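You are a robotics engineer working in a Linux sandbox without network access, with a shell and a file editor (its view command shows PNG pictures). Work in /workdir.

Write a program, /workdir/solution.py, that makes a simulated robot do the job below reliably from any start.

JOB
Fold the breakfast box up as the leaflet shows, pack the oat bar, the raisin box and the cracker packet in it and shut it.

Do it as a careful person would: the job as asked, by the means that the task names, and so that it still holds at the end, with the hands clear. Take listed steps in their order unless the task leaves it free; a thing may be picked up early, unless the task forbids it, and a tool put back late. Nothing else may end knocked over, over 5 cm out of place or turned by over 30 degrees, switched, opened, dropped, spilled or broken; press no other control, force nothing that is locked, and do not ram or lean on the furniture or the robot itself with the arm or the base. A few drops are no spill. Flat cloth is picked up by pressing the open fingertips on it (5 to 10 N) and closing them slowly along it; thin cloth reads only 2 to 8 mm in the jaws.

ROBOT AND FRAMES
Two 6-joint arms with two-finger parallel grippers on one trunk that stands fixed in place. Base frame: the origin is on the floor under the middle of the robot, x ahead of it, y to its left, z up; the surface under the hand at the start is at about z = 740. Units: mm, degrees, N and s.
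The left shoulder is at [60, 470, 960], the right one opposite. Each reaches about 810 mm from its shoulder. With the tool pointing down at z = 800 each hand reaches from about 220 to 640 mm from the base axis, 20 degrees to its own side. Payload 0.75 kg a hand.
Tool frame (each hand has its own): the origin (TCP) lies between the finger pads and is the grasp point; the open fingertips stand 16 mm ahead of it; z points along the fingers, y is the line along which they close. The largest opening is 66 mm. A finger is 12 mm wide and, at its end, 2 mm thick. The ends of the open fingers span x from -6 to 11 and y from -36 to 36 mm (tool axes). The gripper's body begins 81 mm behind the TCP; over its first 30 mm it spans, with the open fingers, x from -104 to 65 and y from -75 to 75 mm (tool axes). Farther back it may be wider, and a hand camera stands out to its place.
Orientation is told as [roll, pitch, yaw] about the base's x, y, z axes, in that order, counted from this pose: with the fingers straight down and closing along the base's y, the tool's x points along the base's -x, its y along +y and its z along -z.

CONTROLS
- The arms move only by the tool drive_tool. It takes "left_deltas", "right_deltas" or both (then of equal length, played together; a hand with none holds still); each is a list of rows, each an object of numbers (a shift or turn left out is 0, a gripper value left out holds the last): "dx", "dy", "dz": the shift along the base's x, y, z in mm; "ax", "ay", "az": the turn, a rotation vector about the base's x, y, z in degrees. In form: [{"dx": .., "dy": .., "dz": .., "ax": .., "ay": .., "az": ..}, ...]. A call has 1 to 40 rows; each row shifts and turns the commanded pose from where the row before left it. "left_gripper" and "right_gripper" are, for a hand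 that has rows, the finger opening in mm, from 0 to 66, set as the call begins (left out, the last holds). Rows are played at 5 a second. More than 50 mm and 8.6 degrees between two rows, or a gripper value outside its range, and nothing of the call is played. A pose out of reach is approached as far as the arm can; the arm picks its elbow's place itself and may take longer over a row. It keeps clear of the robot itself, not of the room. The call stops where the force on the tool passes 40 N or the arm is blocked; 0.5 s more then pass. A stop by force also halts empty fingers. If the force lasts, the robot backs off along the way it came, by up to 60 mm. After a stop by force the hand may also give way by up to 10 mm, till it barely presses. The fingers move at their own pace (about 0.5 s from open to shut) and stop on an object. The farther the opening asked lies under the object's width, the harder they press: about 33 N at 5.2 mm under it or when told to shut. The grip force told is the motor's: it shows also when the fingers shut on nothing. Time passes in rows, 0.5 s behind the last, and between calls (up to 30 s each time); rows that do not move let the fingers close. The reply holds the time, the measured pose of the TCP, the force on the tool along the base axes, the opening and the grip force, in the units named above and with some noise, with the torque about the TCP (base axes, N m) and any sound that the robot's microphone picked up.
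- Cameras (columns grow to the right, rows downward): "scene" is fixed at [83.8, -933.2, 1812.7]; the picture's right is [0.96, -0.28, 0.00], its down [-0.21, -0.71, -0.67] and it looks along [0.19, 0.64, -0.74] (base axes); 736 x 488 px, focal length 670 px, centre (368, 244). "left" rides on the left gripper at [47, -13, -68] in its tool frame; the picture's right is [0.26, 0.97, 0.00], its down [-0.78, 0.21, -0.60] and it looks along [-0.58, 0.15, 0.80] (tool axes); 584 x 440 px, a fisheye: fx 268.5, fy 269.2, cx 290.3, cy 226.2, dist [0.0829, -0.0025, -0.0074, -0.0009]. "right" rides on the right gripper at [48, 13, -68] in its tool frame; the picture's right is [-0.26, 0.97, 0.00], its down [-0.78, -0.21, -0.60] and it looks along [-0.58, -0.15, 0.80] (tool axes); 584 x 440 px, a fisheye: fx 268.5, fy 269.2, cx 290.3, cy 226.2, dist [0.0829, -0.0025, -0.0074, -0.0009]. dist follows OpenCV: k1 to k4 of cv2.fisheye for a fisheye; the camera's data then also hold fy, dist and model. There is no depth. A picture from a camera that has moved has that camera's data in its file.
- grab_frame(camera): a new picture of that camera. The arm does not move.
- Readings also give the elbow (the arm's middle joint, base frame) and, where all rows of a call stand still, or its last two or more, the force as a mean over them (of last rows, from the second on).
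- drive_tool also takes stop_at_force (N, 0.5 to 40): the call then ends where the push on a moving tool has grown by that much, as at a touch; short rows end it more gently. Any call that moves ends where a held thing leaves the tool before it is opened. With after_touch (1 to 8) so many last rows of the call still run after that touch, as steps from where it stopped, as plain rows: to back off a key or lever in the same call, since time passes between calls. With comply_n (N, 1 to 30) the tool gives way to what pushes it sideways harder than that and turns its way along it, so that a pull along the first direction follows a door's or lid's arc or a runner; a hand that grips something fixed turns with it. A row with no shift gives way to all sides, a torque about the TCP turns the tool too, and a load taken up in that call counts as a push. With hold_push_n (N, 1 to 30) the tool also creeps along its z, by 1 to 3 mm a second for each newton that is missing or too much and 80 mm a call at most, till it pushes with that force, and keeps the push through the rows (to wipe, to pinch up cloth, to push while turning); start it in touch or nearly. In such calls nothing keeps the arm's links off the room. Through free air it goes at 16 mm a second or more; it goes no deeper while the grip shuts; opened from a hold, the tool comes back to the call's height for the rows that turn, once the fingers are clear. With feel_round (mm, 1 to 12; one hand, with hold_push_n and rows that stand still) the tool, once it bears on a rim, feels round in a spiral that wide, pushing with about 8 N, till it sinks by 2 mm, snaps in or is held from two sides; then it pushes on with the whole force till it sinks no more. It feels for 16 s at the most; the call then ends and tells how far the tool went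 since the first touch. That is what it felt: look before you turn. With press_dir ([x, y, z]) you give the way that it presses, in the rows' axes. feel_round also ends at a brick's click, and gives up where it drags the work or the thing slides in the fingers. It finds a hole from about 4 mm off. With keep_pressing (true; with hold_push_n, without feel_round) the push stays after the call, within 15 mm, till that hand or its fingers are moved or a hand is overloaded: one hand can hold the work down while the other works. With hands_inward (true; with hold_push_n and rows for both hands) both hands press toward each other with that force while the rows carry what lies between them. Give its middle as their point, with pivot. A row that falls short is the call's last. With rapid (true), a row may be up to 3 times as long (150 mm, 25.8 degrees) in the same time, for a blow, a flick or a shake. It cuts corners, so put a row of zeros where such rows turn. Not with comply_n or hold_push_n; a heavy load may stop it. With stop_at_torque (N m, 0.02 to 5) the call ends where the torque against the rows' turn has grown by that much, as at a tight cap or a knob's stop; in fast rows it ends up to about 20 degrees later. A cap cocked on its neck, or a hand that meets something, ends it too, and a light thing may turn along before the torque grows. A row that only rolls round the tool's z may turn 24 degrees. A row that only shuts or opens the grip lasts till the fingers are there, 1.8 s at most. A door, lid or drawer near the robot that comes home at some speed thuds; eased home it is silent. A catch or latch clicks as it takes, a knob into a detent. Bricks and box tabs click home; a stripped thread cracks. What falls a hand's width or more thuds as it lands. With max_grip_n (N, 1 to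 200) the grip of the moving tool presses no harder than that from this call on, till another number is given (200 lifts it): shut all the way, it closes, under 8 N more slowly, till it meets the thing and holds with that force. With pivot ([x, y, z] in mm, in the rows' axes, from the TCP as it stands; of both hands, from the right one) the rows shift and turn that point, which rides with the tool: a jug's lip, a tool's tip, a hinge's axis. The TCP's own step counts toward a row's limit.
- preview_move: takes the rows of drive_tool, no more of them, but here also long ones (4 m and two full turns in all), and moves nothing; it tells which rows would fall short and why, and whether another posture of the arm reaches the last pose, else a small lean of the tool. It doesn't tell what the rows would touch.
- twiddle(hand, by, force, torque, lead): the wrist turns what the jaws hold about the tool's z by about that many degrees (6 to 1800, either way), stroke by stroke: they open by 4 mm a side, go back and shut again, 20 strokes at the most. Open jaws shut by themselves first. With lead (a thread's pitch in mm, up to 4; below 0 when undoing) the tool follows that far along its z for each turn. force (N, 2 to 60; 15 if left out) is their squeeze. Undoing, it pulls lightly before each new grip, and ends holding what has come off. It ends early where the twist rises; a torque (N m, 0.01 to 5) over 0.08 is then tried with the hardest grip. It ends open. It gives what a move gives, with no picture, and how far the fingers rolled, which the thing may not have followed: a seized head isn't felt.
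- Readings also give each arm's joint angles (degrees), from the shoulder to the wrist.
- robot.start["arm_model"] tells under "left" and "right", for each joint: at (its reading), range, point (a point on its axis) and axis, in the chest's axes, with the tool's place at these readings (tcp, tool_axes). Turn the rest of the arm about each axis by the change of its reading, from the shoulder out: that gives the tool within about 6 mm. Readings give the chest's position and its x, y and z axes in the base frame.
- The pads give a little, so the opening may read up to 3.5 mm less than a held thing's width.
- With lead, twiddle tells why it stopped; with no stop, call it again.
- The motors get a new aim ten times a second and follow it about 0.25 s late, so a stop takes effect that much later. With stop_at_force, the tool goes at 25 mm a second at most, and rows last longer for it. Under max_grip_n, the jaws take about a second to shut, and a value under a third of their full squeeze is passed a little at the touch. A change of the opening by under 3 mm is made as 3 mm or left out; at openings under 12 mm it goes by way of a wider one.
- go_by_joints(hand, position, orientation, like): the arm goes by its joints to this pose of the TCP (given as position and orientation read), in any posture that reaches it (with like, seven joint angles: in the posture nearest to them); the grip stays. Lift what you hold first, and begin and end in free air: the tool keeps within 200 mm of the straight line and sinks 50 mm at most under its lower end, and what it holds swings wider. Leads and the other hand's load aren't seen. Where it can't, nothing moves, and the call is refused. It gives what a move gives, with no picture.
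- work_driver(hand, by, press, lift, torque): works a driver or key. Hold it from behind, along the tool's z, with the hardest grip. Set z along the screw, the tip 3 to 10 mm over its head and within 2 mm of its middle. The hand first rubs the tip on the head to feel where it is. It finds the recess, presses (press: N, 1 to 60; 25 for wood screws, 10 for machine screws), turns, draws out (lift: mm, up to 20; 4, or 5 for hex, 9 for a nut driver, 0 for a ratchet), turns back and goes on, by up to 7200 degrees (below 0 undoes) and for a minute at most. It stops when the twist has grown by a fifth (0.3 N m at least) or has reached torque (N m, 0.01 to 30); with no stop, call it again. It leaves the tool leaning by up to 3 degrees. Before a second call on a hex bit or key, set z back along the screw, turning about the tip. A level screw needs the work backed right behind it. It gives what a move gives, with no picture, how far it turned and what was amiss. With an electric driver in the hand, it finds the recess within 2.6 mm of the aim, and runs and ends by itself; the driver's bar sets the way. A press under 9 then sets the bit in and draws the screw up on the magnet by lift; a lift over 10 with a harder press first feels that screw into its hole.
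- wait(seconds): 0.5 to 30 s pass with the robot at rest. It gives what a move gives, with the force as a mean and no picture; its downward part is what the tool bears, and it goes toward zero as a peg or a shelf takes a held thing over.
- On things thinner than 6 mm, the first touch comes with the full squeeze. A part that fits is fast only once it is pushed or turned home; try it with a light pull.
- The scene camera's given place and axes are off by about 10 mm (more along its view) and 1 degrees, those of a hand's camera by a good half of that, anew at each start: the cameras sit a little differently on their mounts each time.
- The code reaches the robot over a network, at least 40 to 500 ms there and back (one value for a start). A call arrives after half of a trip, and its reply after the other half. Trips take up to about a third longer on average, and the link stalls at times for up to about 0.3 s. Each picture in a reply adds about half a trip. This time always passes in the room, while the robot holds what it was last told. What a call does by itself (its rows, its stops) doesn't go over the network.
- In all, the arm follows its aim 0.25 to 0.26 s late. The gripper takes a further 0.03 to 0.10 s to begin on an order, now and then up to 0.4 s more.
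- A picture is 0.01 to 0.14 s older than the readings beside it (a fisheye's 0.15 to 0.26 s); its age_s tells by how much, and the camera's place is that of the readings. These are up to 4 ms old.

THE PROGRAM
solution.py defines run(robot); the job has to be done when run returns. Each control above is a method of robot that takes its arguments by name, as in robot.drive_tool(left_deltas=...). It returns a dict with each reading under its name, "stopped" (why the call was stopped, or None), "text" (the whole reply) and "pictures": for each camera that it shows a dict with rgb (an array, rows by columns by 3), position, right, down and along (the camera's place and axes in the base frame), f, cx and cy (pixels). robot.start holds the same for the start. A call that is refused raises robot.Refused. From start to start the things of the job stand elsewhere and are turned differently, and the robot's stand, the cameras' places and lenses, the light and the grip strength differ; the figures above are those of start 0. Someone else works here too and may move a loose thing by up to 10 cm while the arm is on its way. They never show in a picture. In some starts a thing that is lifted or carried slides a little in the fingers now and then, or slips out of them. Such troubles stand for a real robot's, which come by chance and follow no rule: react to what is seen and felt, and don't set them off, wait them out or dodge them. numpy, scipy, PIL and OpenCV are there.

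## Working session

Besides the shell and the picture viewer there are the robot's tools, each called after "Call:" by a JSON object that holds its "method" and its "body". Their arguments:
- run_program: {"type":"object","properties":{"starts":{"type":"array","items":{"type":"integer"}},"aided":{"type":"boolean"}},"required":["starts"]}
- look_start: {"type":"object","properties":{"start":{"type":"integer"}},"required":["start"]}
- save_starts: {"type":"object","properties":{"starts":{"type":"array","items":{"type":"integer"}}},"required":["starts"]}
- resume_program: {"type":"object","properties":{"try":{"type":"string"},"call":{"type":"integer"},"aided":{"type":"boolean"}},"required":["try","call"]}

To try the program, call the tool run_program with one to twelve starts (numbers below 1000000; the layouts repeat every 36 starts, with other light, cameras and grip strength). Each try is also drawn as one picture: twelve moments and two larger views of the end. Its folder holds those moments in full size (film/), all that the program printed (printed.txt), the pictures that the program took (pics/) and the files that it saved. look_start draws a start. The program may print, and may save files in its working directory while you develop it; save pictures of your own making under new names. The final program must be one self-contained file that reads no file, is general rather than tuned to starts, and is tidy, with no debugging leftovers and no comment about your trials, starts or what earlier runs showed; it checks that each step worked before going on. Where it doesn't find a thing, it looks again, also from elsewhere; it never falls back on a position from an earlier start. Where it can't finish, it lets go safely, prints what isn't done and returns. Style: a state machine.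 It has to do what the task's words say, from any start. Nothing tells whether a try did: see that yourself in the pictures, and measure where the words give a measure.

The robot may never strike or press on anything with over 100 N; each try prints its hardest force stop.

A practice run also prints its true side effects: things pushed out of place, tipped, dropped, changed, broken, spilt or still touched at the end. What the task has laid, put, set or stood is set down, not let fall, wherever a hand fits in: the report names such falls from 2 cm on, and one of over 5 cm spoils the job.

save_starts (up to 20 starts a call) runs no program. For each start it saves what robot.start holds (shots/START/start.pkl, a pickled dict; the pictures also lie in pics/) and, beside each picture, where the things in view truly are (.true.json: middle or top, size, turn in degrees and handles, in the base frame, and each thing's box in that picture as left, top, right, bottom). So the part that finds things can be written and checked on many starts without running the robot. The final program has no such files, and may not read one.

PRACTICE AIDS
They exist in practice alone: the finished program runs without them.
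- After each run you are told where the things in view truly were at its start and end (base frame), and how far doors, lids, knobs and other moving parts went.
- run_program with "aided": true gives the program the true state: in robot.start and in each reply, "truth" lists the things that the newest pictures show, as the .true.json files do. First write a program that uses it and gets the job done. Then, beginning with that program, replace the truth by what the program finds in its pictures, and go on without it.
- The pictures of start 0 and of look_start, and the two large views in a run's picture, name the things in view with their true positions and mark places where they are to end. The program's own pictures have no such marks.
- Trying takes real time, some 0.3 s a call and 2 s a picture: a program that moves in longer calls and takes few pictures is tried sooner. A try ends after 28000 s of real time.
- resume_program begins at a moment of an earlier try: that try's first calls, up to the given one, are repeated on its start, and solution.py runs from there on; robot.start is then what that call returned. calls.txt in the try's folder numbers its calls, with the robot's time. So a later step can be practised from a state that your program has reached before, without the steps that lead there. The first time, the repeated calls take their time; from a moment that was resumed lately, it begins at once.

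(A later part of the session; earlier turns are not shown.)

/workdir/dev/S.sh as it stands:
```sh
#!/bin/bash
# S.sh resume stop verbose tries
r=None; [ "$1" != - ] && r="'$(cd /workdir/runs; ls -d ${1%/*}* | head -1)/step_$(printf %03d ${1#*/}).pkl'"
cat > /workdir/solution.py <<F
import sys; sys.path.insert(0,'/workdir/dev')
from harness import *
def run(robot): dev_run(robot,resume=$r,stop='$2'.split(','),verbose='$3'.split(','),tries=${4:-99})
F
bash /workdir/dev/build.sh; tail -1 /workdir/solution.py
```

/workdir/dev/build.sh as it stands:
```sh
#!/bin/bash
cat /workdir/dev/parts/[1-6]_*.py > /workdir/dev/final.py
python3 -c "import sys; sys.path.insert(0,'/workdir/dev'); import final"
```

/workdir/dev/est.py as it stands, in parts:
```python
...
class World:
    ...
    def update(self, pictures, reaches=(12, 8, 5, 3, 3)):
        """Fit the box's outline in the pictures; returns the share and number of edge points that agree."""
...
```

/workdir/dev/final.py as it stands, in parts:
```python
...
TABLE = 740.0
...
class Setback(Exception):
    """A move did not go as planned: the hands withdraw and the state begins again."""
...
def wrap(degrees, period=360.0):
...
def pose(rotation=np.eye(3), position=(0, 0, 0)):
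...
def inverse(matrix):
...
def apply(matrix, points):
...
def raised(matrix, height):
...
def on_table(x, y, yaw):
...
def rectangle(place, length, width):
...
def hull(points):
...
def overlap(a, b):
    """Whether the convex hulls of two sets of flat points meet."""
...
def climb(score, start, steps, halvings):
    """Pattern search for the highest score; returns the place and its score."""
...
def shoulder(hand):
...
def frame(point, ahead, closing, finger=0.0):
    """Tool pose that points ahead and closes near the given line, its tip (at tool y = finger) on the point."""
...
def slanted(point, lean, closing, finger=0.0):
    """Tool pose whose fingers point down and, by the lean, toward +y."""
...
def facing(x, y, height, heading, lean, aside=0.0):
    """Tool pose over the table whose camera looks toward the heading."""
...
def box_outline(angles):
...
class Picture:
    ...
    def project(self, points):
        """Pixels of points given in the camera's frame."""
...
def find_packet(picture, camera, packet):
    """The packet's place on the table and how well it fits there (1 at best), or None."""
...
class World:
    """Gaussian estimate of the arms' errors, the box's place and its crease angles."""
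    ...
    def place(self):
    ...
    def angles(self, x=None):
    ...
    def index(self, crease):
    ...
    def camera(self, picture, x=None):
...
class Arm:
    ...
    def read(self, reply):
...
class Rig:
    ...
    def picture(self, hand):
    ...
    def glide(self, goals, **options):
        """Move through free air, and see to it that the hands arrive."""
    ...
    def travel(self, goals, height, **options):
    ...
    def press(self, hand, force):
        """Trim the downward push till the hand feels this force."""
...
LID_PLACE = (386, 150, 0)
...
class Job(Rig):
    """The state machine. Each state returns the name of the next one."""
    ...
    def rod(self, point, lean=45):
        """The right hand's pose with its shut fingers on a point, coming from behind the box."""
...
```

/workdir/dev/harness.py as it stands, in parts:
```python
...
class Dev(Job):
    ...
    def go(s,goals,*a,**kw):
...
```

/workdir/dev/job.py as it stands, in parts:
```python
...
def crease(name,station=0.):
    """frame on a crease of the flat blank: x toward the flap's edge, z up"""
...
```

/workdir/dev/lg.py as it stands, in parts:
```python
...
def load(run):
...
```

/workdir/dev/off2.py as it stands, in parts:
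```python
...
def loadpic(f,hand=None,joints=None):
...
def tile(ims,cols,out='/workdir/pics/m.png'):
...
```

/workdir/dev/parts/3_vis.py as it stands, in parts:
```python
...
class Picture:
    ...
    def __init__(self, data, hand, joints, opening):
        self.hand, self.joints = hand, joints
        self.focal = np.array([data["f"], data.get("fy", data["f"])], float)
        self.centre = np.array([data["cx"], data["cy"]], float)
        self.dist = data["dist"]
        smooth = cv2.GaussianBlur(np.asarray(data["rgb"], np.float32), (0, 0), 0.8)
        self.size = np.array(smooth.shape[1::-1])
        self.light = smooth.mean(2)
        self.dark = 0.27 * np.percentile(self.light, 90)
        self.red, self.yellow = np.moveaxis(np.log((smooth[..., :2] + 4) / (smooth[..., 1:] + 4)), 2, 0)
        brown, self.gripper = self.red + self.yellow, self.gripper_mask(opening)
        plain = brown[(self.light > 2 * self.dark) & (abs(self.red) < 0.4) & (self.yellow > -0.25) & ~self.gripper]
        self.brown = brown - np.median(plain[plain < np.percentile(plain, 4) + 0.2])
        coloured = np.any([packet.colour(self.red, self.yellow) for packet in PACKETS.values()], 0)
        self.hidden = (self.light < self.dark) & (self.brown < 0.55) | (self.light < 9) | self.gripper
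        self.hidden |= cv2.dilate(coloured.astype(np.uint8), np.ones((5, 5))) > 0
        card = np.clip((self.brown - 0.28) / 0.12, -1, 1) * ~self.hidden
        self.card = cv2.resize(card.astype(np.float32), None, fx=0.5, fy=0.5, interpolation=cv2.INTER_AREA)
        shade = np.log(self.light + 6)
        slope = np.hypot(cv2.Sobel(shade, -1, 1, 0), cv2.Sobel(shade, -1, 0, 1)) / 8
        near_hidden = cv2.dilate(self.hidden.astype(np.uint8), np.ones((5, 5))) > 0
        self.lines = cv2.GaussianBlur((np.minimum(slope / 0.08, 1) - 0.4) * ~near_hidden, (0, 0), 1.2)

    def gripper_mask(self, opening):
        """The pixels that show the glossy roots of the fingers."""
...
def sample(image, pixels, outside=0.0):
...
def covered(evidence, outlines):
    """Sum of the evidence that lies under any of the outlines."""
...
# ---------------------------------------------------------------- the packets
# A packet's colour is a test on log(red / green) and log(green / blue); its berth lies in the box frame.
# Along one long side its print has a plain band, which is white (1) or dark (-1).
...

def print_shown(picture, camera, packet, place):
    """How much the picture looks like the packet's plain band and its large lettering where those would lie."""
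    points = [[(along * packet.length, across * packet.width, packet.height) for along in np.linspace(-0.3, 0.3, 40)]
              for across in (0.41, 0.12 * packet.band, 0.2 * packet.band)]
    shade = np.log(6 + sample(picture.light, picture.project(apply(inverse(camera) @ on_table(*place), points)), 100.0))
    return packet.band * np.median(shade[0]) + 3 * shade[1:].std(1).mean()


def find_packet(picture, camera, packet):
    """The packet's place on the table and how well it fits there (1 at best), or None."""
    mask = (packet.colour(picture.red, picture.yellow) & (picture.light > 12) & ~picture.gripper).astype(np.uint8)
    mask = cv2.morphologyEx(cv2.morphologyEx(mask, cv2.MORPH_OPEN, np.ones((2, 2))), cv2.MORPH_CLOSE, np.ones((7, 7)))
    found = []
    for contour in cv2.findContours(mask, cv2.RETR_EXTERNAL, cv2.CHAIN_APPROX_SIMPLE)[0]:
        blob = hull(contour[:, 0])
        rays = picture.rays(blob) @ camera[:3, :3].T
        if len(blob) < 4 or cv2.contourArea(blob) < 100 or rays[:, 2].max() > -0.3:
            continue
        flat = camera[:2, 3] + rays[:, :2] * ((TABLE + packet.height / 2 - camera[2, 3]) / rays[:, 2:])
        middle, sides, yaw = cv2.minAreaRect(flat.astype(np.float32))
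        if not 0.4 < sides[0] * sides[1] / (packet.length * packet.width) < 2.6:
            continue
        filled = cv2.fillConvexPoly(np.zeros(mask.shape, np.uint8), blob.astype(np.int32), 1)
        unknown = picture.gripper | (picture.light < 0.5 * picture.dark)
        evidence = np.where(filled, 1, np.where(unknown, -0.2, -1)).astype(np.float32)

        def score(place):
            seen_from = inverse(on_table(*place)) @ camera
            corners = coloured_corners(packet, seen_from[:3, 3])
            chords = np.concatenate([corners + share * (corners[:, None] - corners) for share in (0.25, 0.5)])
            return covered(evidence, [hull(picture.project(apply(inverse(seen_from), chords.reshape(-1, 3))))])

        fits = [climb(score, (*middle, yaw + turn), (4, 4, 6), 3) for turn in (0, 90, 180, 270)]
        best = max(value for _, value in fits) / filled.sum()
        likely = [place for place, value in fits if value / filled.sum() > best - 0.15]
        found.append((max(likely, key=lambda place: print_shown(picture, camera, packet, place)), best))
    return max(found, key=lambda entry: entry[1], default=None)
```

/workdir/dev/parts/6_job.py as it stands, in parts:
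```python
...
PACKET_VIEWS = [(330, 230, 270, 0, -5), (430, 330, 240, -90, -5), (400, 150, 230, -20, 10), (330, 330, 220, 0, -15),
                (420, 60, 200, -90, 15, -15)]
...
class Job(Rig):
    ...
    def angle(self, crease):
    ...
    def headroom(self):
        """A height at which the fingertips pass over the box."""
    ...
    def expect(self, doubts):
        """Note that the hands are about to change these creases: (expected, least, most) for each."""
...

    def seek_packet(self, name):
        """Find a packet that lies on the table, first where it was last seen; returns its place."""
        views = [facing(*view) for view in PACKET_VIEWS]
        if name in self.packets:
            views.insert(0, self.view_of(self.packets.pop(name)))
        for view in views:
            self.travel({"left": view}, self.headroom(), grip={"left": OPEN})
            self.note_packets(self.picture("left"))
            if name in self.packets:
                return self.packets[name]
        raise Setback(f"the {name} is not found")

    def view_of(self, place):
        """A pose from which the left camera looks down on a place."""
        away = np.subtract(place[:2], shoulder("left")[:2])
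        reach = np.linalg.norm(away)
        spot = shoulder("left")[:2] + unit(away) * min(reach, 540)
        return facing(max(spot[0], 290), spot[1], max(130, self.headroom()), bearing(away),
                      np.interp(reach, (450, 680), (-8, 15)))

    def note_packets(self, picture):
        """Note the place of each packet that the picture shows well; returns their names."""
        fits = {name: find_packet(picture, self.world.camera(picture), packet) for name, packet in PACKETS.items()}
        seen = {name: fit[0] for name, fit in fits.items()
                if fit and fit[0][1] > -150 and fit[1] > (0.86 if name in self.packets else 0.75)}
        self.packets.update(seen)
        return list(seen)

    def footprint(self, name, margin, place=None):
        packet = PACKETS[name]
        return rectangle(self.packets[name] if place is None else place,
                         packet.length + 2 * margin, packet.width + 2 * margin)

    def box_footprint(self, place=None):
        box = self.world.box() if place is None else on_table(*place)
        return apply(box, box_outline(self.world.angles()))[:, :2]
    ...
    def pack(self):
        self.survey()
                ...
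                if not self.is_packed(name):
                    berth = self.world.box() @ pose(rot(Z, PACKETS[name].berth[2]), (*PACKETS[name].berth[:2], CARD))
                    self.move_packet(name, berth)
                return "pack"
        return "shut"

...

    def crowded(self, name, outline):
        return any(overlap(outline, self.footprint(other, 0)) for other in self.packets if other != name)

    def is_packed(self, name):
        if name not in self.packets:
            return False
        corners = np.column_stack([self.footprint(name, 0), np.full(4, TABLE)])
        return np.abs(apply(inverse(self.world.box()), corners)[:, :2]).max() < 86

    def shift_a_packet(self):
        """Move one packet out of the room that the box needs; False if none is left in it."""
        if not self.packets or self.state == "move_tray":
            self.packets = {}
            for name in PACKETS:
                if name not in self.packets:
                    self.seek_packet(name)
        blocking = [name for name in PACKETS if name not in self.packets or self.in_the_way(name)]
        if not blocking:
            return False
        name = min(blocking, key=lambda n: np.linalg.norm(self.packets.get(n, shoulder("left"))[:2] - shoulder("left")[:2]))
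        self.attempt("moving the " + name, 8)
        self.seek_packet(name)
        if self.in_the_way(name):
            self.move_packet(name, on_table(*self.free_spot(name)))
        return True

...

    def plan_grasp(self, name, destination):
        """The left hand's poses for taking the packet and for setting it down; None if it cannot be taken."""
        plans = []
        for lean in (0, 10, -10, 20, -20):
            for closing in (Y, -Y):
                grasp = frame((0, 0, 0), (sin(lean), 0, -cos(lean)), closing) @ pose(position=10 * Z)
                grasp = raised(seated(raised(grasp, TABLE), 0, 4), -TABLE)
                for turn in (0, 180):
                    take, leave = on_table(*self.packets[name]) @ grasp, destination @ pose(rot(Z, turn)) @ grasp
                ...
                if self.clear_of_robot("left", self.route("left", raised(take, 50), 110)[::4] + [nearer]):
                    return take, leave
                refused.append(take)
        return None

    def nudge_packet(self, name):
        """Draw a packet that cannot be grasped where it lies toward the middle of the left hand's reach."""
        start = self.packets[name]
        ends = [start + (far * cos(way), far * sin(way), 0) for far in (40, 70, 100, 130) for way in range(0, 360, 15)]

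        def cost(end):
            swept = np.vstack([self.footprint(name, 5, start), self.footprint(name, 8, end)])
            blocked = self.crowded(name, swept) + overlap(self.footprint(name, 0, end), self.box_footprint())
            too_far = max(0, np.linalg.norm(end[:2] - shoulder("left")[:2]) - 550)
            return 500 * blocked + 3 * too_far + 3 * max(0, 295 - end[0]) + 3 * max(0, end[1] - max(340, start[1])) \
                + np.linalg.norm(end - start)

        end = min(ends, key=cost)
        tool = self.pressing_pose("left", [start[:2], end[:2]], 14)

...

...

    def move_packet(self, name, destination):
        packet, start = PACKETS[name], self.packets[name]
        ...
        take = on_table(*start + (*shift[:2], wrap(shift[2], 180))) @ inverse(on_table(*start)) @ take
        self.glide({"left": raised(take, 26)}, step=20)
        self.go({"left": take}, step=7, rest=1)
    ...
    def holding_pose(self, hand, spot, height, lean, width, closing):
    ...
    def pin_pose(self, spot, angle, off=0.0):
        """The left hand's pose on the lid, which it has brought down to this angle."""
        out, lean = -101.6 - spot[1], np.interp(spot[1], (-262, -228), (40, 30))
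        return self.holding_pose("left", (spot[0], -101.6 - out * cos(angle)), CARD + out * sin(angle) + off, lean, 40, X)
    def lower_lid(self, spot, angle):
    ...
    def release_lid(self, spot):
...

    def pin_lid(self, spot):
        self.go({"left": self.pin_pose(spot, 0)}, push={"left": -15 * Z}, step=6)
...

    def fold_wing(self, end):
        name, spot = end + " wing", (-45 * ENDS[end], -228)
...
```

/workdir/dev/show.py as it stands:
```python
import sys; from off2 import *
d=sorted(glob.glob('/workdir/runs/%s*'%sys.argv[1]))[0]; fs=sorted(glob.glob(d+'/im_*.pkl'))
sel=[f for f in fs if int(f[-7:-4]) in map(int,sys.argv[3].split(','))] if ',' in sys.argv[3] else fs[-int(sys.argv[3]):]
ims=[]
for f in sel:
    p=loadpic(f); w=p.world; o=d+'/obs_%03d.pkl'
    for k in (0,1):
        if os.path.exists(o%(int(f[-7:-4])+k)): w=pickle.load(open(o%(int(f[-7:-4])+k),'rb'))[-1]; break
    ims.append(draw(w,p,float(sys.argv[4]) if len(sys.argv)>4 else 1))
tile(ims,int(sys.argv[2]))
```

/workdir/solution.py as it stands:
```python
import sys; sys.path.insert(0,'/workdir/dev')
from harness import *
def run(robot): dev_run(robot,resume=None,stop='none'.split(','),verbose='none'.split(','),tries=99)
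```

```bash
cd /workdir; sed -n 1,32p runs/087_start8/log.txt | cut -c1-150; grep -n packets runs/087_start9/log.txt | cut -c1-150 | head -24; cd dev; python3 show.py 087_start9 3 348,350,352,354,356,10 0.85
```

```text
FIND_BOX 0
MAKE_ROOM 12
  packets 14 oat [540 176 159]e[12.0 2.0 5.0] cra [365 198 13.0]e[4.1 11.5 1.9]
  packets 16 oat [539 177 158]e[11.1 2.6 4.5] cra [368 185 191]e[6.7 -1.5 0.2]
  packets 18 oat [538 169 152]e[10.4 -4.8 -1.6] rai [540 28 112]e[14.3 -5.9 0.3]
  packets 20 oat [540 178 161]e[12.1 4.2 7.4] cra [368 185 192]e[7.3 -2.4 0.9] rai [541 33 130]e[14.6 -0.6 17.6]
  > move_packet cracker packet
  packets 23 oat [539 172 154]e[10.7 -1.6 0.2] cra [367 183 191]e[6.1 -3.8 0.2]
  packets 32 oat [539 170 153]e[11.5 -4.2 -1.2] cra [360 340 180]e[5.6 -2.5 0.4]
MAKE_ROOM 32
  packets 34 oat [534 173 155]e[5.9 -1.3 1.5]
  > move_packet oat bar
  packets 37 oat [533 172 154]e[4.8 -1.5 0.0]
  packets 46 oat [482 351 181]e[6.0 -1.3 1.4]
MAKE_ROOM 46
  packets 48 rai [539 34 125]e[13.1 0.1 13.0]
  > move_packet raisin box
  packets 51 rai [532 32 113]e[5.7 -1.6 0.8]
MAKE_ROOM 51
  packets 53 rai [538 35 126]e[11.6 0.7 14.0]
  > move_packet raisin box
  packets 56 rai [532 32 112]e[5.8 -2.4 0.5]
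MAKE_ROOM 56
  packets 58 rai [538 34 126]e[11.6 0.2 14.2]
  > move_packet raisin box
  packets 61 rai [531 32 112]e[4.8 -2.4 0.2]
MAKE_ROOM 61
  packets 63 rai [538 35 125]e[11.7 0.5 12.7]
  > move_packet raisin box
  packets 66 rai [531 32 112]e[5.1 -2.3 0.0]
MAKE_ROOM 66
  packets 68 rai [537 35 126]e[11.3 0.8 13.7]
3:  packets 14 oat [337 332 235]e[1.0 -0.4 -0.1] cra [452 301 66]e[5.2 -2.6 -5.2]
4:  packets 16 cra [454 301 66]e[6.7 -2.7 -4.9] rai [598 310 295]e[6.5 -0.9 -2.9]
5:  packets 18 oat [337 331 234]e[1.3 -1.3 -0.7] cra [450 300 71]e[3.4 -3.6 -0.3]
7:  packets 21 oat [337 330 234]e[1.1 -2.5 -1.3]
8:  packets 30 oat [581 244 177]e[2.8 -0.9 -4.4]
10:  packets 32 oat [581 242 179]e[2.9 -2.7 -2.4] cra [446 302 71]e[-0.6 -1.7 -0.2]
12:  packets 35 oat [579 240 180]e[1.2 -4.6 -0.8] cra [445 300 70]e[-1.5 -3.9 -0.8]
13:  packets 44 oat [582 241 180]e[4.3 -3.8 -0.8] cra [361 342 1.0]e[1.1 -2.0 -0.2]
71:  packets 348 oat [582 244 181]e[4.4 -0.9 0.2] cra [361 346 2.0]e[0.9 2.2 1.1]
72:  packets 350 oat [580 242 178]e[1.8 -2.6 -3.5] cra [360 348 0.0]e[0.2 3.7 -0.9]
73:  packets 352 cra [362 343 0.0]e[1.7 -0.7 -0.7]
74:  packets 354 cra [360 345 4.0]e[0.2 1.5 2.5]
75:  packets 356 oat [583 243 178]e[4.9 -1.8 -3.4] cra [360 342 0.0]e[0.2 -1.7 -0.9]
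76:  packets 358
81:  packets 367 oat [583 244 180]e[4.7 -0.9 -1.0] cra [361 346 2.0]e[0.8 1.8 0.9]
82:  packets 369 oat [584 243 178]e[5.7 -2.4 -2.8] cra [360 346 -1.0]e[0.3 2.5 -2.4]
83:  packets 371 cra [362 342 0.0]e[1.7 -2.0 -0.9]
84:  packets 373 cra [361 347 0.0]e[1.0 2.9 -0.9]
85:  packets 375 cra [360 345 2.0]e[0.1 0.6 0.6]
86:  packets 377
91:  packets 386 oat [583 243 180]e[5.0 -2.0 -1.1] cra [360 346 1.0]e[0.3 1.9 -0.0]
92:  packets 388 oat [582 243 179]e[4.4 -1.5 -1.7] cra [360 345 0.0]e[0.3 1.5 -0.6]
93:  packets 390 cra [362 342 -1.0]e[1.5 -2.0 -2.4]
94:  packets 392 cra [361 347 0.0]e[0.8 2.5 -0.7]
```

View /workdir/pics/m.png

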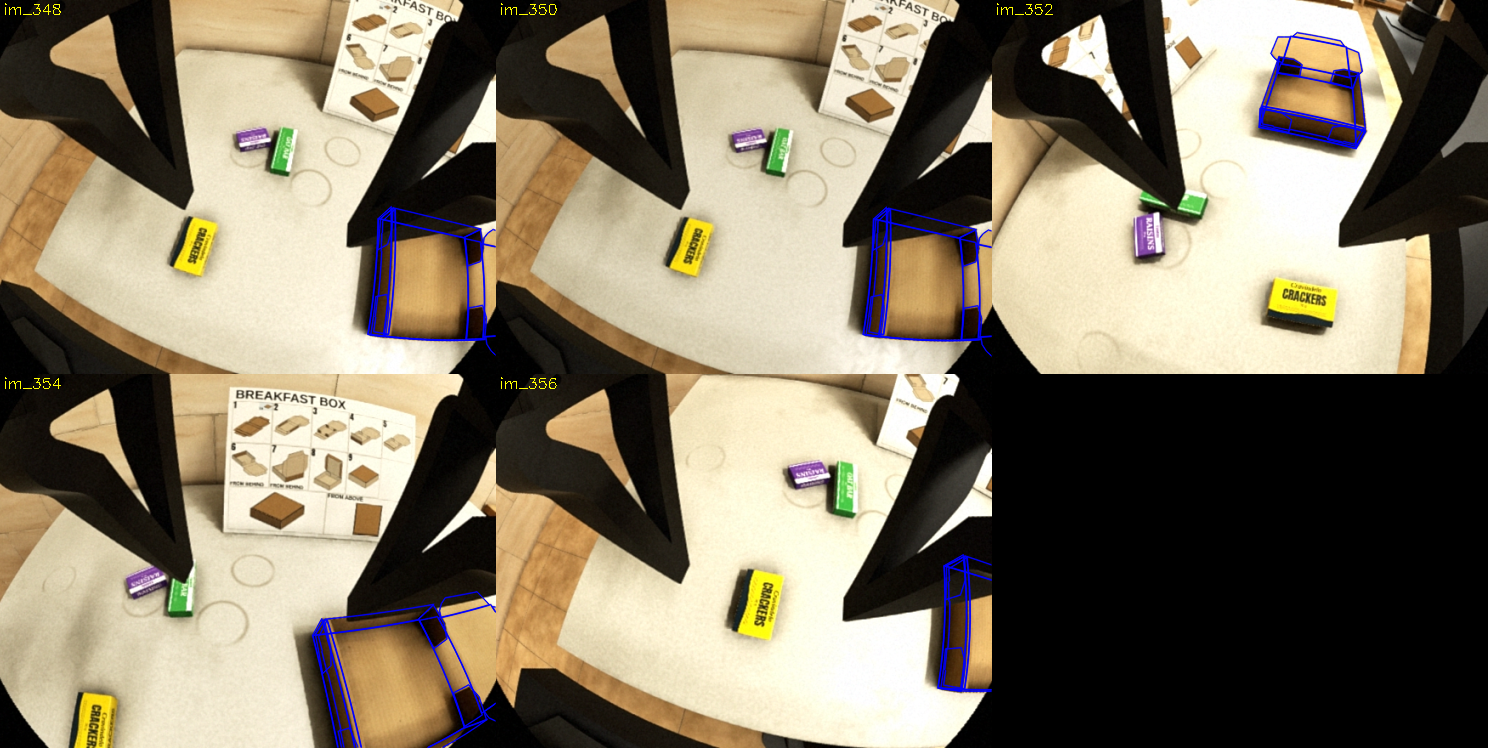

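```bash
cd /workdir/dev; cat > t27.py <<'E'
from off2 import *
ims=[]
for r,c,n in(('087_start9',348,'raisin box'),('087_start9',352,'raisin box'),('087_start9',356,'raisin box'),('087_start8',53,'raisin box'),('087_start8',20,'oat bar'),('087_start8',14,'cracker packet')):
    w,file,hand,joints,T=pickle.load(open('/workdir/runs/%s/pk_%03d.pkl'%(r,c),'rb')); p=loadpic(file,hand,joints); P=PACKETS[n]
    fit=find_packet(p,w.camera(p),P); print(n,fit)
    c0=p.project(apply(inverse(w.camera(p)),np.r_[fit[0][:2],750] if fit else T[n]['centre']))
    cr=lambda im: cv2.resize(cv2.getRectSubPix(im,(80,80),tuple(map(float,c0))),None,fx=3,fy=3,interpolation=cv2.INTER_NEAREST)[::-1,::-1]
    g=lambda a: cv2.cvtColor(np.clip(a,0,255).astype(np.uint8),cv2.COLOR_GRAY2BGR)
    ims.append([cr(p.rgb[...,::-1].copy()),cr(g(P.colour(p.red,p.yellow)*255)),cr(g(128+200*p.red)),cr(g(128+200*p.yellow))])
tile([i[k] for k in range(4) for i in ims],6)
E
python3 t27.py
```

```text
raisin box (array([603.9, 305.4, 257.4]), np.float64(0.6812688821752266))
raisin box (array([600.5, 305.8, 136.9]), np.float64(0.5136804941972588))
raisin box (array([602.2, 309.5, 306. ]), np.float64(0.6446927374301676))
raisin box (array([537.6,  34.7, 126. ]), np.float64(0.8992721979523937))
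oat bar (array([540.1, 178.2, 161.4]), np.float64(0.9426223895283278))
cracker packet (array([365.1, 198.5,  12.9]), np.float64(0.8964299725382503))
```

View /workdir/pics/m.png

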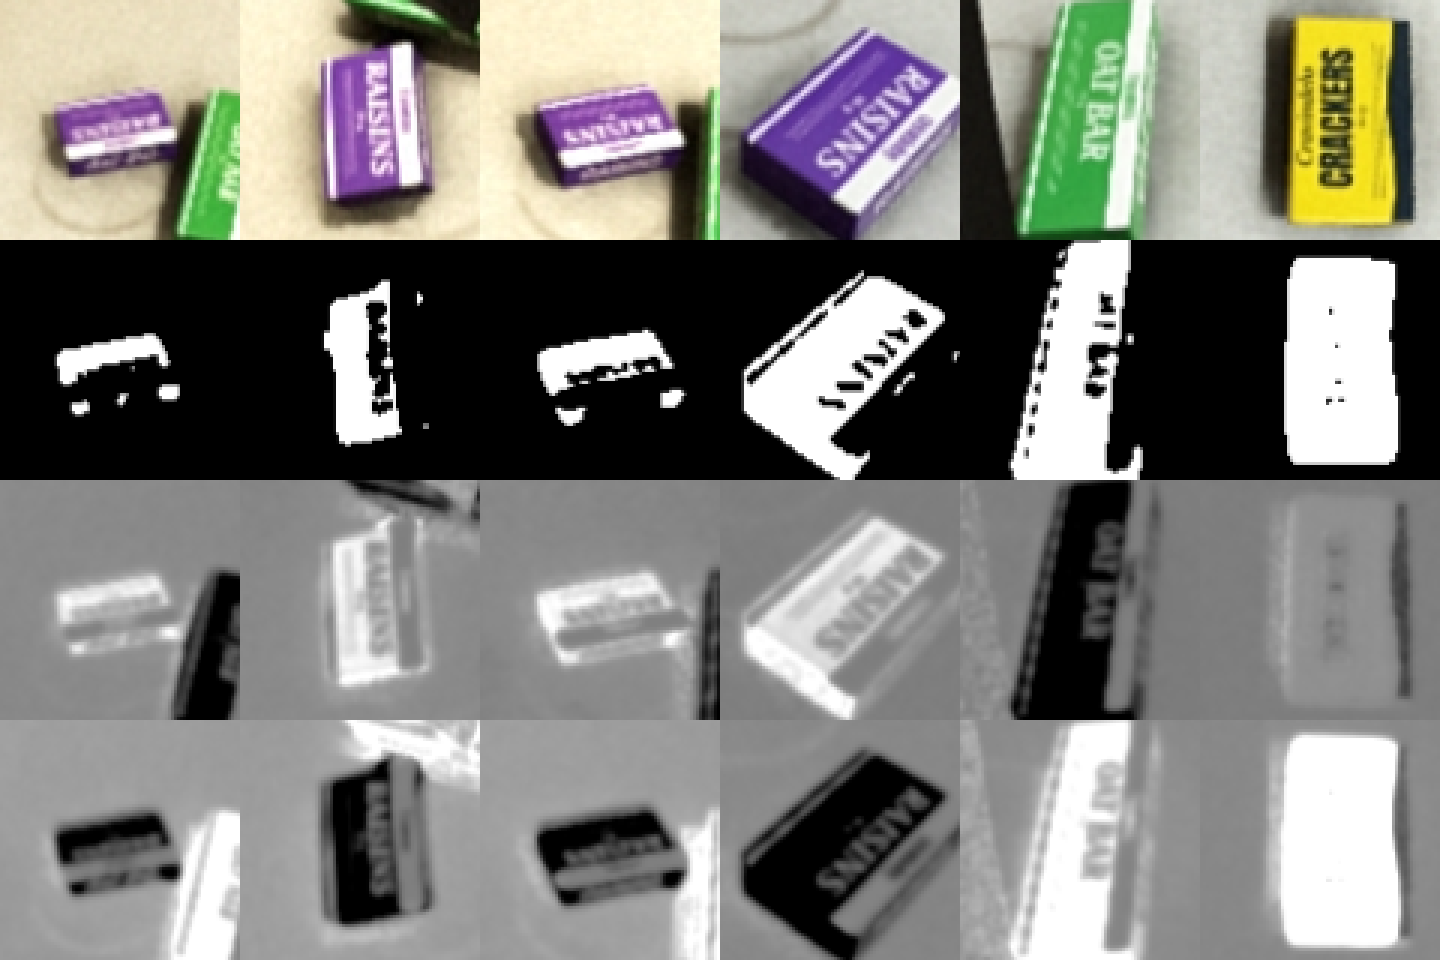

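```bash
cd /workdir/dev; python3 - <<'E'
p='parts/3_vis.py'; s=open(p).read()
old=s[s.index("        self.red, self.yellow = np.moveaxis"):s.index("        coloured = np.any")]
new='''        red, yellow = np.moveaxis(np.log((smooth[..., :2] + 4) / (smooth[..., 1:] + 4)), 2, 0)
        self.gripper = self.gripper_mask(opening)
        table = (self.light > 2 * self.dark) & (abs(red) < 0.4) & (yellow > -0.25) & ~self.gripper
        table &= red + yellow < np.percentile((red + yellow)[table], 4) + 0.2
        self.red, self.yellow = red - np.median(red[table]), yellow - np.median(yellow[table])
        self.brown = self.red + self.yellow
'''
s=s.replace(old,new)
s=s.replace("coloured = np.any([packet.colour(self.red, self.yellow) for packet in PACKETS.values()], 0)","coloured = np.any([packet.colour(self.red, self.yellow) > 2 for packet in PACKETS.values()], 0)")
old=s[s.index("# A packet's colour is"):s.index("def print_shown")]
new='''# A packet's berth lies in the box frame. Along one long side its print has a plain band, white (1) or dark (-1).
# Its colour is told from log(red / green) and log(green / blue): 1 and more where a pixel has some of it.

Packet = namedtuple("Packet", "length width height berth band colour")
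PACKETS = {
    "oat bar": Packet(105, 36, 20, (0, -52, 0), 1, lambda red, yellow: np.minimum(-red / 0.15, yellow / 0.06)),
    "cracker packet": Packet(85, 50, 20, (-31, 30, 90), -1, lambda red, yellow: np.minimum.reduce(
        [(yellow - 2.6 * red) / 0.25, yellow / 0.35, (red + 0.2) / 0.05])),
    "raisin box": Packet(62, 42, 19, (38, 25, 90), 1, lambda red, yellow: np.minimum(red / 0.05, -yellow / 0.17)),
}
PLAIN_BAND = 0.21


def coloured_faces(packet, eye):
    """Outlines of the packet's coloured faces that an eye in the packet's frame sees."""
    x, y, z = packet.length / 2, packet.width / 2, packet.height
    band, near_x, near_y = y - PLAIN_BAND * packet.width, np.copysign(x, eye[0]), np.copysign(y, eye[1])
    faces = [[(-x, -y, z), (x, -y, z), (x, band, z), (-x, band, z)]]
    if abs(eye[0]) > x:
        faces.append([(near_x, -y, 0), (near_x, y, 0), (near_x, y, z), (near_x, -y, z)])
    if abs(eye[1]) > y:
        faces.append([(-x, near_y, 0), (x, near_y, 0), (x, near_y, z), (-x, near_y, z)])
    return np.linspace(faces, np.roll(faces, -1, 1), 3, endpoint=False, axis=2).reshape(len(faces), -1, 3)


'''
s=s.replace(old,new)
old=s[s.index("def find_packet("):]
new='''def find_packet(picture, camera, packet):
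    """The packet's place on the table and how well it fits there (1 at best), or None."""
    colour = packet.colour(picture.red, picture.yellow) * (picture.light > 10) * ~picture.gripper
    mask = cv2.morphologyEx((colour > 1).astype(np.uint8), cv2.MORPH_OPEN, np.ones((2, 2)))
    mask = cv2.morphologyEx(mask, cv2.MORPH_CLOSE, np.ones((3, 3)))
    unknown = picture.gripper | (picture.light < 0.5 * picture.dark)
    evidence = np.where(mask, 1, np.where(unknown, -0.2, -0.7)).astype(np.float32)
    joined, found = cv2.dilate(mask, np.ones((9, 9))), []
    for contour in cv2.findContours(joined, cv2.RETR_EXTERNAL, cv2.CHAIN_APPROX_SIMPLE)[0]:
        blob = cv2.drawContours(np.zeros_like(mask), [contour], 0, 1, -1) * mask > 0
        if (colour[blob] > 2).sum() < 60:
            continue
        rays = picture.rays(hull(np.argwhere(blob)[:, ::-1])) @ camera[:3, :3].T
        if rays[:, 2].max() > -0.3:
            continue
        flat = camera[:2, 3] + rays[:, :2] * ((TABLE + packet.height / 2 - camera[2, 3]) / rays[:, 2:])
        middle, sides, yaw = cv2.minAreaRect(flat.astype(np.float32))
        if not 0.4 < sides[0] * sides[1] / (packet.length * packet.width) < 3:
            continue

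        def score(place):
            seen_from = inverse(on_table(*place)) @ camera
            faces = coloured_faces(packet, seen_from[:3, 3])
            return covered(evidence, picture.project(apply(inverse(seen_from), faces))) / blob.sum()

        fits = [climb(score, (*middle, yaw + turn), (4, 4, 8), 3) for turn in (0, 90, 180, 270)]
        found.append(max(fits, key=lambda fit: fit[1] + 0.05 * print_shown(picture, camera, packet, fit[0])))
    return max(found, key=lambda entry: entry[1], default=None)


'''
s=s.replace(old,new)
open(p,'w').write(s)
E
bash build.sh; cat > t24.py <<'E'
from off2 import *
from multiprocessing import Pool
def one(f):
    w,file,hand,joints,T=pickle.load(open(f,'rb')); p=loadpic(file,hand,joints); out=[]
    for n,P in PACKETS.items():
        if n not in T: continue
        fit=find_packet(p,w.camera(p),P); tp=np.r_[T[n]['centre'][:2],T[n]['yaw']]
        px=p.project(apply(inverse(w.camera(p)),np.column_stack([rectangle(tp,P.length,P.width),np.full(4,760)])))
        vis=((px>5)&(px<p.size-5)).all() and sample(p.light<p.dark*0.6,px[None],1.).max()<0.5
        d=np.linalg.norm(w.camera(p)[:3,3]-np.r_[tp[:2],TABLE])
        if fit: out.append((f[14:-4],n,*(fit[0][:2]-tp[:2]),wrap(fit[0][2]-tp[2]-90*(1-P.band)),fit[1],d,vis))
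        elif vis: out.append((f[14:-4],n,99,99,99,0,d,vis))
    return out
fs=[f for f in sorted(glob.glob('/workdir/runs/*/pk_*.pkl')) if f[14:17]>=(sys.argv[1] if len(sys.argv)>1 else '071')]
R=[r for o in Pool(2).map(one,fs) for r in o]; pickle.dump(R,open('/tmp/R.pkl','wb'))
A=np.array([r[2:] for r in R],float); run=np.array([r[0].split('/')[0] for r in R])
for k in set(run):
    m=(run==k)&(A[:,3]>0.6)
    if m.any(): A[run==k,:2]-=np.median(A[m,:2],0)
e=np.hypot(A[:,0],A[:,1]); ea=abs(wrap(A[:,2],180)); v=A[:,5]>0
for lo,hi in((0,200),(200,300),(300,600)):
    m=v&(A[:,4]>lo)&(A[:,4]<=hi); print(lo,hi,m.sum(),'err',np.percentile(e[m],[50,90,100]),'ang',np.percentile(ea[m],[50,90,100]),'flip',(abs(A[m,2])>100).sum(),'fit',np.percentile(A[m,3]*100,[0,10,50]))
for r,a,x,y in zip(R,A,e,ea):
    if (a[5] and (x>7 or y>8 or a[3]<0.6)) or (not a[5] and a[3]>0.6 and (x>9 or y>10)): print(r[0],r[1][:3],a[:3],'%.2f d%.0f'%(a[3],a[4]),'' if a[5] else 'part')
E
time python3 t24.py
```

```text
0 200 19 err [2.7 4.2 4.9] ang [0.5 1.8 3.6] flip 0 fit [80.8 85.9 92. ]
200 300 63 err [2.4 3.6 5.1] ang [0.8 1.8 7.2] flip 0 fit [-5.3 86.9 90.9]
300 600 131 err [ 2.8  7.7 15.9] ang [0.8 2.4 5.3] flip 16 fit [-37.   83.   90.7]
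071_start1/pk_016 rai [ -6.7   4.5 179. ] 0.90 d386 
071_start1/pk_018 cra [ 13.2  -4.7 179.5] 0.91 d383 
071_start1/pk_048 rai [  -8.8    6.4 -178.5] 0.85 d238 part
071_start5/pk_018 oat [ 2.   0.5 -3.6] -0.37 d401 
071_start5/pk_018 cra [  11.3   -1.9 -179.5] 0.94 d350 
071_start5/pk_022 oat [-2.   3.8 -7.2] -0.05 d253 
071_start5/pk_052 oat [ 0.5 -2.8 -0.5] 0.20 d270 
087_start1/pk_018 cra [  14.7   -6.  -177.6] 0.91 d384 
087_start1/pk_036 rai [  -8.4    3.7 -179.6] 0.86 d237 part
087_start1/pk_309 rai [  -6.9    3.4 -179.2] 0.89 d387 
087_start1/pk_311 rai [  -6.8    3.6 -179.8] 0.89 d387 
087_start1/pk_317 cra [   0.8   10.2 -179.6] 0.92 d336 
087_start7/pk_018 cra [ 2.3 -7.7  3.2] 0.36 d438 
087_start7/pk_018 rai [  10.4   -8.5 -178.8] 0.80 d403 
087_start7/pk_043 oat [-31.7   8.6   1.9] 0.84 d323 part
087_start7/pk_357 rai [4.9 6.1 3.1] 0.86 d485 
087_start7/pk_359 rai [3.8 6.5 3.9] 0.87 d486 
087_start7/pk_572 rai [0.7 7.7 0.8] 0.89 d410 
087_start7/pk_574 oat [ -0.  -12.3  12.5] 0.72 d354 part
087_start7/pk_600 cra [ -12.9   -0.9 -179.4] 0.94 d248 part
087_start8/pk_014 oat [   7.     9.1 -178.7] 0.90 d425 
087_start8/pk_357 rai [4.4 6.5 0.2] 0.88 d474 
087_start8/pk_570 cra [ 17.4  23.4 -91. ] 0.82 d314 part
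087_start8/pk_570 rai [ 3.2  7.4 -1.1] 0.92 d398 
087_start8/pk_584 rai [   3.2   14.1 -170.3] 0.72 d381 part
087_start9/pk_014 cra [  11.1   -2.5 -178.1] 0.91 d398 
087_start9/pk_016 cra [ 10.7  -1.7 179.2] 0.92 d398 
real	0m14.481s
user	0m26.482s
sys	0m0.698s
```

```bash
cd /workdir/dev; for w in 0.12 0.25; do sed -i -E "s/fit\[1\] \+ [0-9.]+ \* print_shown/fit[1] + $w * print_shown/" parts/3_vis.py; bash build.sh; python3 t24.py | head -3; done;  python3 t24.py | tail -n +4
```

```text
0 200 19 err [2.6 4.1 4.9] ang [0.5 1.8 3.6] flip 0 fit [80.8 85.9 92. ]
200 300 63 err [2.3 3.6 5.1] ang [0.8 1.8 7.2] flip 0 fit [-5.3 86.9 90.9]
300 600 131 err [ 2.6  5.5 13.4] ang [0.8 2.6 5.3] flip 2 fit [-37.   82.9  90.1]
0 200 19 err [2.6 4.2 4.8] ang [0.5 1.8 3.6] flip 0 fit [80.8 85.9 92. ]
200 300 63 err [ 2.3  3.6 56.2] ang [ 0.8  1.8 89.2] flip 0 fit [-8.1 86.9 90.9]
300 600 131 err [2.6 5.4 8.1] ang [0.8 2.6 5.3] flip 1 fit [-37.   82.8  90.1]
071_start5/pk_018 oat [ 2.   0.5 -3.6] -0.37 d401 
071_start5/pk_022 oat [ 51.  -23.7  90.8] -0.08 d253 
071_start5/pk_052 oat [ 0.5 -2.8 -0.5] 0.20 d270 
086_start5/pk_589 rai [ -1.   -7.1 -81.5] 0.65 d400 part
087_start7/pk_018 cra [ 2.4 -7.4  3.2] 0.36 d438 
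087_start7/pk_043 oat [-31.6   8.9   1.9] 0.84 d323 part
087_start7/pk_357 rai [5.  6.4 3.1] 0.86 d485 
087_start7/pk_359 rai [3.9 6.8 3.9] 0.87 d486 
087_start7/pk_572 cra [-0.3  7.1  1.2] 0.95 d351 
087_start7/pk_572 rai [0.7 8.  0.8] 0.89 d410 
087_start7/pk_574 oat [ -0.  -12.   12.5] 0.72 d354 part
087_start7/pk_586 rai [-4.7 -1.4 97.2] 0.63 d396 part
087_start8/pk_357 rai [4.4 6.5 0.2] 0.88 d474 
087_start8/pk_570 cra [ 17.5  23.4 -91. ] 0.82 d314 part
087_start8/pk_570 rai [ 3.2  7.4 -1.1] 0.92 d398 
087_start8/pk_584 rai [ -1.3   3.1 111.7] 0.66 d381 part
```

```bash
cd /workdir/dev; sed -i -E "s/fit\[1\] \+ [0-9.]+ \* print_shown/fit[1] + 0.15 * print_shown/" parts/3_vis.py; bash build.sh; cat > t28.py <<'E'
from off2 import *
class R: 
    start=pickle.load(open(sorted(glob.glob('/workdir/shots/*/start.pkl'))[0],'rb'))
def job(step=None):
    J=Job(R)
    if step: J.__dict__.update(pickle.load(open('/workdir/runs/'+step,'rb'))[0])
    return J
if __name__=='__main__':
  for st in (None,'087_start1/step_356.pkl'):
    J=job(st)
    if not st: J.world.x[World.BOX]=LID_PLACE
    print(st,J.world.place())
    for e in (-1,1):
        for p in ((-400,110),(-400,25),(-355,9),(-314,7),(-450,60)): print(e,p,J.joints('right',J.rod((120*e,*p),50)))
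        for a in (0,22): print('pin',e,a,J.joints('left',J.pin_pose((52*e,-262),a)),J.joints('left',J.pin_pose((-45*e,-228),a)))
E
python3 t28.py; grep -v survey ../runs/087_start1/log.txt | tail -12
```

```text
None [386. 150.   0.]
-1 (-400, 110) [  15.3    2.6  149.6   80.6   48.5 -143. ]
-1 (-400, 25) [  15.3   25.4  148.7  100.4   48.7 -172.5]
-1 (-355, 9) [  26.2   30.1  144.7  112.    47.9 -173.7]
-1 (-314, 7) [  34.6   31.2  140.4  118.1   45.6 -170.4]
-1 (-450, 60) [   1.7   15.3  151.4   80.7   50.9 -162.7]
pin -1 0 [ 58.4  54.   71.3  47.5  27.2 -69.4] [ 50.   63.9  46.2  25.2  48.9 -53.2]
pin -1 22 [ 57.7  45.3  75.6  42.2  30.7 -63.8] [ 49.4  57.1  50.5  24.6  51.4 -52.5]
1 (-400, 110) [   7.2   33.2   95.2   59.7   61.7 -118. ]
1 (-400, 25) [   7.2   44.3   94.6   65.3   56.8 -128.8]
1 (-355, 9) [  12.8   47.5   91.8   68.8   53.3 -127.5]
1 (-314, 7) [  17.7   49.2   88.5   70.4   50.8 -124.2]
1 (-450, 60) [   0.8   39.    96.4   59.9   62.3 -127.5]
pin 1 0 [ 49.7  68.5  40.9  36.6  44.2 -61.1] [ 57.6  51.8  71.3  28.4  34.3 -52.9]
pin 1 22 [ 48.9  59.2  47.8  35.6  46.6 -59.9] [ 57.   45.1  74.2  26.3  37.8 -50.7]
087_start1/step_356.pkl [382.3 147.   -0.5]
-1 (-400, 110) [  15.1    0.8  152.    80.6   47.9 -146.7]
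-1 (-400, 25) [  14.9   24.5  151.3  101.4   48.6 -177.7]
-1 (-355, 9) [  26.2   29.3  147.1  113.4   48.  -178.9]
-1 (-314, 7) [  34.9   30.4  142.8  119.7   45.8 -175.4]
-1 (-450, 60) [   0.8   13.9  153.9   80.6   50.5 -167.2]
pin -1 0 [ 58.5  53.9  71.2  51.8  26.3 -73.2] [ 50.   63.7  46.4  29.1  47.7 -56.6]
pin -1 22 [ 57.7  45.1  75.5  46.4  29.8 -67.5] [ 49.4  56.9  50.7  28.4  50.2 -55.9]
1 (-400, 110) [   6.5   31.3   98.4   59.4   60.9 -122.4]
1 (-400, 25) [   6.4   42.6   97.9   65.3   56.  -133.6]
1 (-355, 9) [  12.1   45.9   95.1   69.    52.5 -132.5]
1 (-314, 7) [  17.1   47.5   91.9   70.8   50.  -129.2]
1 (-450, 60) [  -0.1   37.2   99.6   59.6   61.5 -132.1]
pin 1 0 [ 49.7  68.3  41.1  40.6  43.  -64.6] [ 57.6  51.6  71.2  32.5  33.3 -56.5]
pin 1 22 [ 48.9  59.   48.   39.5  45.4 -63.4] [ 57.   45.   74.2  30.3  36.8 -54.3]
  > start_wing near
PRINT Setback at the lid's wings: the right hand cannot reach its goal
  > let_go
WINGS 371
  > start_wing near
PRINT Setback at the lid's wings: the right hand cannot reach its goal
  > let_go
WINGS 380
  > start_wing near
  > let_go
PRINT Gave up (setbacks at the lid's wings: 3 tries). Not done: the lid's wings, the lid's flap, packing, shutting the lid.
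END 389 t 727.7
```

```bash
cd /workdir/dev; cat > t29.py <<'E'
from t28 import *
J=job(); J.world.x[World.BOX]=LID_PLACE
for h in(-25,-15,0,15,25):
    for p in ((-400,25),(-314,7)):
        print(h,p,J.joints('right',J.world.box()@frame((-120,*p),(sin(50)*sin(h),sin(50)*cos(h),-cos(50)),(-cos(h),sin(h),0))))
for pl in((386,150,0),(372,155,0)):
  J.world.x[World.BOX]=pl
  for lean in(40,46):
    for y in(-262,-250): print(pl,lean,y,J.joints('left',J.holding_pose('left',(52,y),3,lean,40,X)))
E
python3 t29.py
```

```text
-25 (-400, 25) [  14.6   28.8  134.3   67.    54.9 -159.6]
-25 (-314, 7) [  29.8   34.7  126.4   79.1   51.  -155.5]
-15 (-400, 25) [  14.    27.2  140.2   78.6   51.4 -163.8]
-15 (-314, 7) [  30.7   33.   132.5   93.1   47.6 -160.8]
0 (-400, 25) [  15.3   25.4  148.7  100.4   48.7 -172.5]
0 (-314, 7) [  34.6   31.2  140.4  118.1   45.6 -170.4]
15 (-400, 25) [ 20.7  24.9 156.2 126.5  50.7 178.8]
15 (-314, 7) [  42.1   30.4  146.4  145.5   47.3 -177.6]
25 (-400, 25) [ 27.6  25.4 160.1 145.1  54.4 176. ]
25 (-314, 7) [  49.    30.3  148.7  163.8   49.  -179.6]
(386, 150, 0) 40 -262 [ 49.7  68.5  40.9  36.6  44.2 -61.1]
(386, 150, 0) 40 -250 [ 48.9  65.6  47.   39.   42.2 -64.7]
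(386, 150, 0) 46 -262 [ 48.6  66.4  48.3  49.6  38.7 -74. ]
(386, 150, 0) 46 -250 [ 47.8  64.   53.3  52.4  37.6 -78. ]
(372, 155, 0) 40 -262 [ 50.4  64.5  49.2  39.2  40.4 -64.2]
(372, 155, 0) 40 -250 [ 49.6  62.1  54.2  41.6  38.9 -67.7]
(372, 155, 0) 46 -262 [ 49.3  63.1  55.4  53.2  35.9 -78.1]
(372, 155, 0) 46 -250 [ 48.5  61.   59.7  56.   35.1 -82. ]
```

```bash
cd /workdir/dev; python3 - <<'E'
p='parts/6_job.py'; s=open(p).read()
old=s[s.index("    def pin_lid(self"):s.index("    def fold_wing(self, end):")]
new='''    def pin_lid(self, spot, force=15):
        self.go({"left": self.pin_pose(spot, 0)}, push={"left": -force * Z}, step=6)

    def start_wing(self, end):
        """Bring the fingertips under a wing before the lid is quite down; they bend the wing up as the lid sinks."""
        def tool(behind, height):
            foot = pose(rot(Z, -15 * ENDS[end]), (118 * ENDS[end], -314, 0))
            return self.world.box() @ foot @ slanted((0, -behind, height), 50, -X)

        spot = (52 * ENDS[end], -258)
        self.expect({"back": (self.angle("back"), 0, 45), "lid": (0, -21, 21), end + " wing": (12, 0, 45)})
        self.lower_lid(spot, 12)
        self.travel({"right": tool(90, 25)}, 110, grip={"right": 0})
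        self.glide({"right": [tool(45, 9), tool(0, 7)]}, step=12)
        self.pin_lid(spot, 10)
        self.press("left", 23)
        self.go({"right": tool(0, 11)}, push={"right": 5 * Z})
        self.go({"right": [tool(30, 9), tool(130, 60)]}, push={"right": NO_PUSH}, step=20)
        self.release_lid(spot)

'''
s=s.replace(old,new)
s=s.replace("np.interp(spot[1], (-262, -228), (40, 30))","np.interp(spot[1], (-258, -228), (42, 30))")
old=s[s.index("    def seek_packet("):s.index("    def view_of(")]
new='''    def seek_packet(self, name):
        """Find a packet, first where it was last seen, and measure its place from close by."""
        def look(view):
            self.travel({"left": view}, self.headroom(), grip={"left": OPEN})
            return name in self.note_packets(self.picture("left"))

        if name in self.packets and look(self.view_of(self.packets.pop(name))):
            return
        for view in PACKET_VIEWS:
            if look(facing(*view)):
                rough = self.packets.pop(name)
                if not look(self.view_of(rough)):
                    self.packets[name] = rough
                return
        raise Setback(f"the {name} is not found")

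'''
s=s.replace(old,new)
old=s[s.index("    def note_packets("):s.index("    def footprint(")]
new='''    def note_packets(self, picture):
        """Note the place of each packet that is new in the picture or has clearly moved; returns their names."""
        seen = []
        for name, packet in PACKETS.items():
            place, fit = find_packet(picture, self.world.camera(picture), packet)
            if name in self.packets:
                news = fit > 0.88 and np.linalg.norm(place[:2] - self.packets[name][:2]) > 20
            else:
                news = fit > 0.65 and place[1] > -150
            if news:
                self.packets[name] = place
                seen.append(name)
        return seen

'''
s=s.replace(old,new)
old=s[s.index("        if not self.packets or self.state =="):s.index("        blocking = [name")]
new='''        if not self.packets or self.state == "move_tray":
            for name in PACKETS:
                self.seek_packet(name)
'''
s=s.replace(old,new)
old=s[s.index("    def move_packet("):s.index("        self.glide({\"left\": raised(take, 26)}")]
new='''    def hover(self, name, destination):
        """Bring the open hand over a packet and look at it again; returns the plan for moving it, if there is one."""
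        for _ in range(3):
            start, plan = self.packets[name], self.plan_grasp(name, destination)
            if plan is None:
                return None
            take, leave, opening = plan
            self.travel({"left": raised(take, 60)}, self.headroom(), grip={"left": opening})
            del self.packets[name]
            if name not in self.note_packets(self.picture("left")):
                break
            shift = np.r_[self.packets[name][:2] - start[:2], wrap(self.packets[name][2] - start[2], 180)]
            if np.linalg.norm(shift[:2]) < 15 and abs(shift[2]) < 12:
                return on_table(*start + shift) @ inverse(on_table(*start)) @ take, leave
        raise Setback(f"the {name} has been moved")

    def move_packet(self, name, destination):
        packet, plan = PACKETS[name], self.hover(name, destination)
        if plan is None:
            return self.nudge_packet(name)
        take, leave = plan
'''
s=s.replace(old,new)
old=s[s.index("    def crowded("):s.index("    def shift_a_packet(")]
new='''    def crowded(self, name, outline):
        """Whether an outline on the table meets another packet or a wall of the box."""
        walls = [panel[:, :2] for crease, panel in zip(NAMES, np.split(box_outline(self.world.angles()), OUTLINE_STARTS))
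                 if crease in ("near side", "far side", "front", "inner") or crease.endswith("back ear")]
        walls = [apply(self.world.box(), [(*corner, 0) + shift for corner in wall for shift in 2 * np.array([X, Y, -X, -Y])])[:, :2]
                 for wall in walls if self.angle("front") > 60]
        others = [self.footprint(other, 0) for other in self.packets if other != name]
        return any(overlap(outline, thing) for thing in walls + others)

    def berth(self, name):
        x, y, yaw = PACKETS[name].berth
        return np.r_[apply(self.world.box(), (x, y, 0))[:2], yaw + self.world.place()[2]]

    def is_packed(self, name):
        """Whether the packet lies in the tray and leaves room for those that come after it."""
        if name not in self.packets:
            return False
        corners = np.column_stack([self.footprint(name, 0), np.full(4, TABLE)])
        later = list(PACKETS)[list(PACKETS).index(name) + 1:]
        return np.abs(apply(inverse(self.world.box()), corners)[:, :2]).max() < 83 and \\
            not any(overlap(corners[:, :2], self.footprint(other, 7, self.berth(other))) for other in later)

'''
s=s.replace(old,new)
s=s.replace('''                    berth = self.world.box() @ pose(rot(Z, PACKETS[name].berth[2]), (*PACKETS[name].berth[:2], CARD))
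                    self.move_packet(name, berth)
''','''                    self.move_packet(name, raised(on_table(*self.berth(name)), CARD))
                self.fresh = False
''')
old=s[s.index("    def plan_grasp("):s.index("        for lean in (0, 10, -10, 20, -20):")]
new='''    def plan_grasp(self, name, destination):
        """The left hand's poses for taking the packet and for setting it down, and its opening; None if there are none."""
        openings = [opening for opening in PACKETS[name].width + np.array([22, 12])
                    if not self.crowded(name, rectangle(self.packets[name], 20, min(opening, OPEN) + 12))]
        if not openings:
            return None
        plans = []
'''
s=s.replace(old,new).replace("                    return take, leave\n","                    return take, leave, openings[0]\n")
old=s[s.index("        def cost(end):"):s.index("        end = min(ends")]
new='''        def cost(end):
            swept = np.vstack([self.footprint(name, -3, start), self.footprint(name, 3, end)])
            blocked = 2 * self.crowded(name, swept) + self.crowded(name, rectangle(end, 20, PACKETS[name].width + 36)) \\
                + (overlap(self.footprint(name, 0, end), self.box_footprint()) and self.state != "pack")
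            too_far = max(0, np.linalg.norm(end[:2] - shoulder("left")[:2]) - 550)
            return 500 * blocked + 3 * too_far + 3 * max(0, 295 - end[0]) + 3 * max(0, end[1] - max(340, start[1])) \\
                + np.linalg.norm(end - start)

'''
s=s.replace(old,new).replace("for far in (40, 70, 100, 130)","for far in (25, 45, 70, 100, 130)")
open(p,'w').write(s)
p='parts/3_vis.py'; s=open(p).read()
s=s.replace("default=None)","default=(None, 0.0))").replace("(1 at best), or None.","(1 at best, 0 if it is not seen).")
open(p,'w').write(s)
E
sed -i 's/fit=find_packet(p,w.camera(p),P); tp/fit=find_packet(p,w.camera(p),P); fit=None if fit[0] is None else fit; tp/' t24.py
cd ..; bash dev/S.sh 087_start7/453 tuck start_wing
```

```text
def run(robot): dev_run(robot,resume='087_start7/step_453.pkl',stop='tuck'.split(','),verbose='start_wing'.split(','),tries=99)
```

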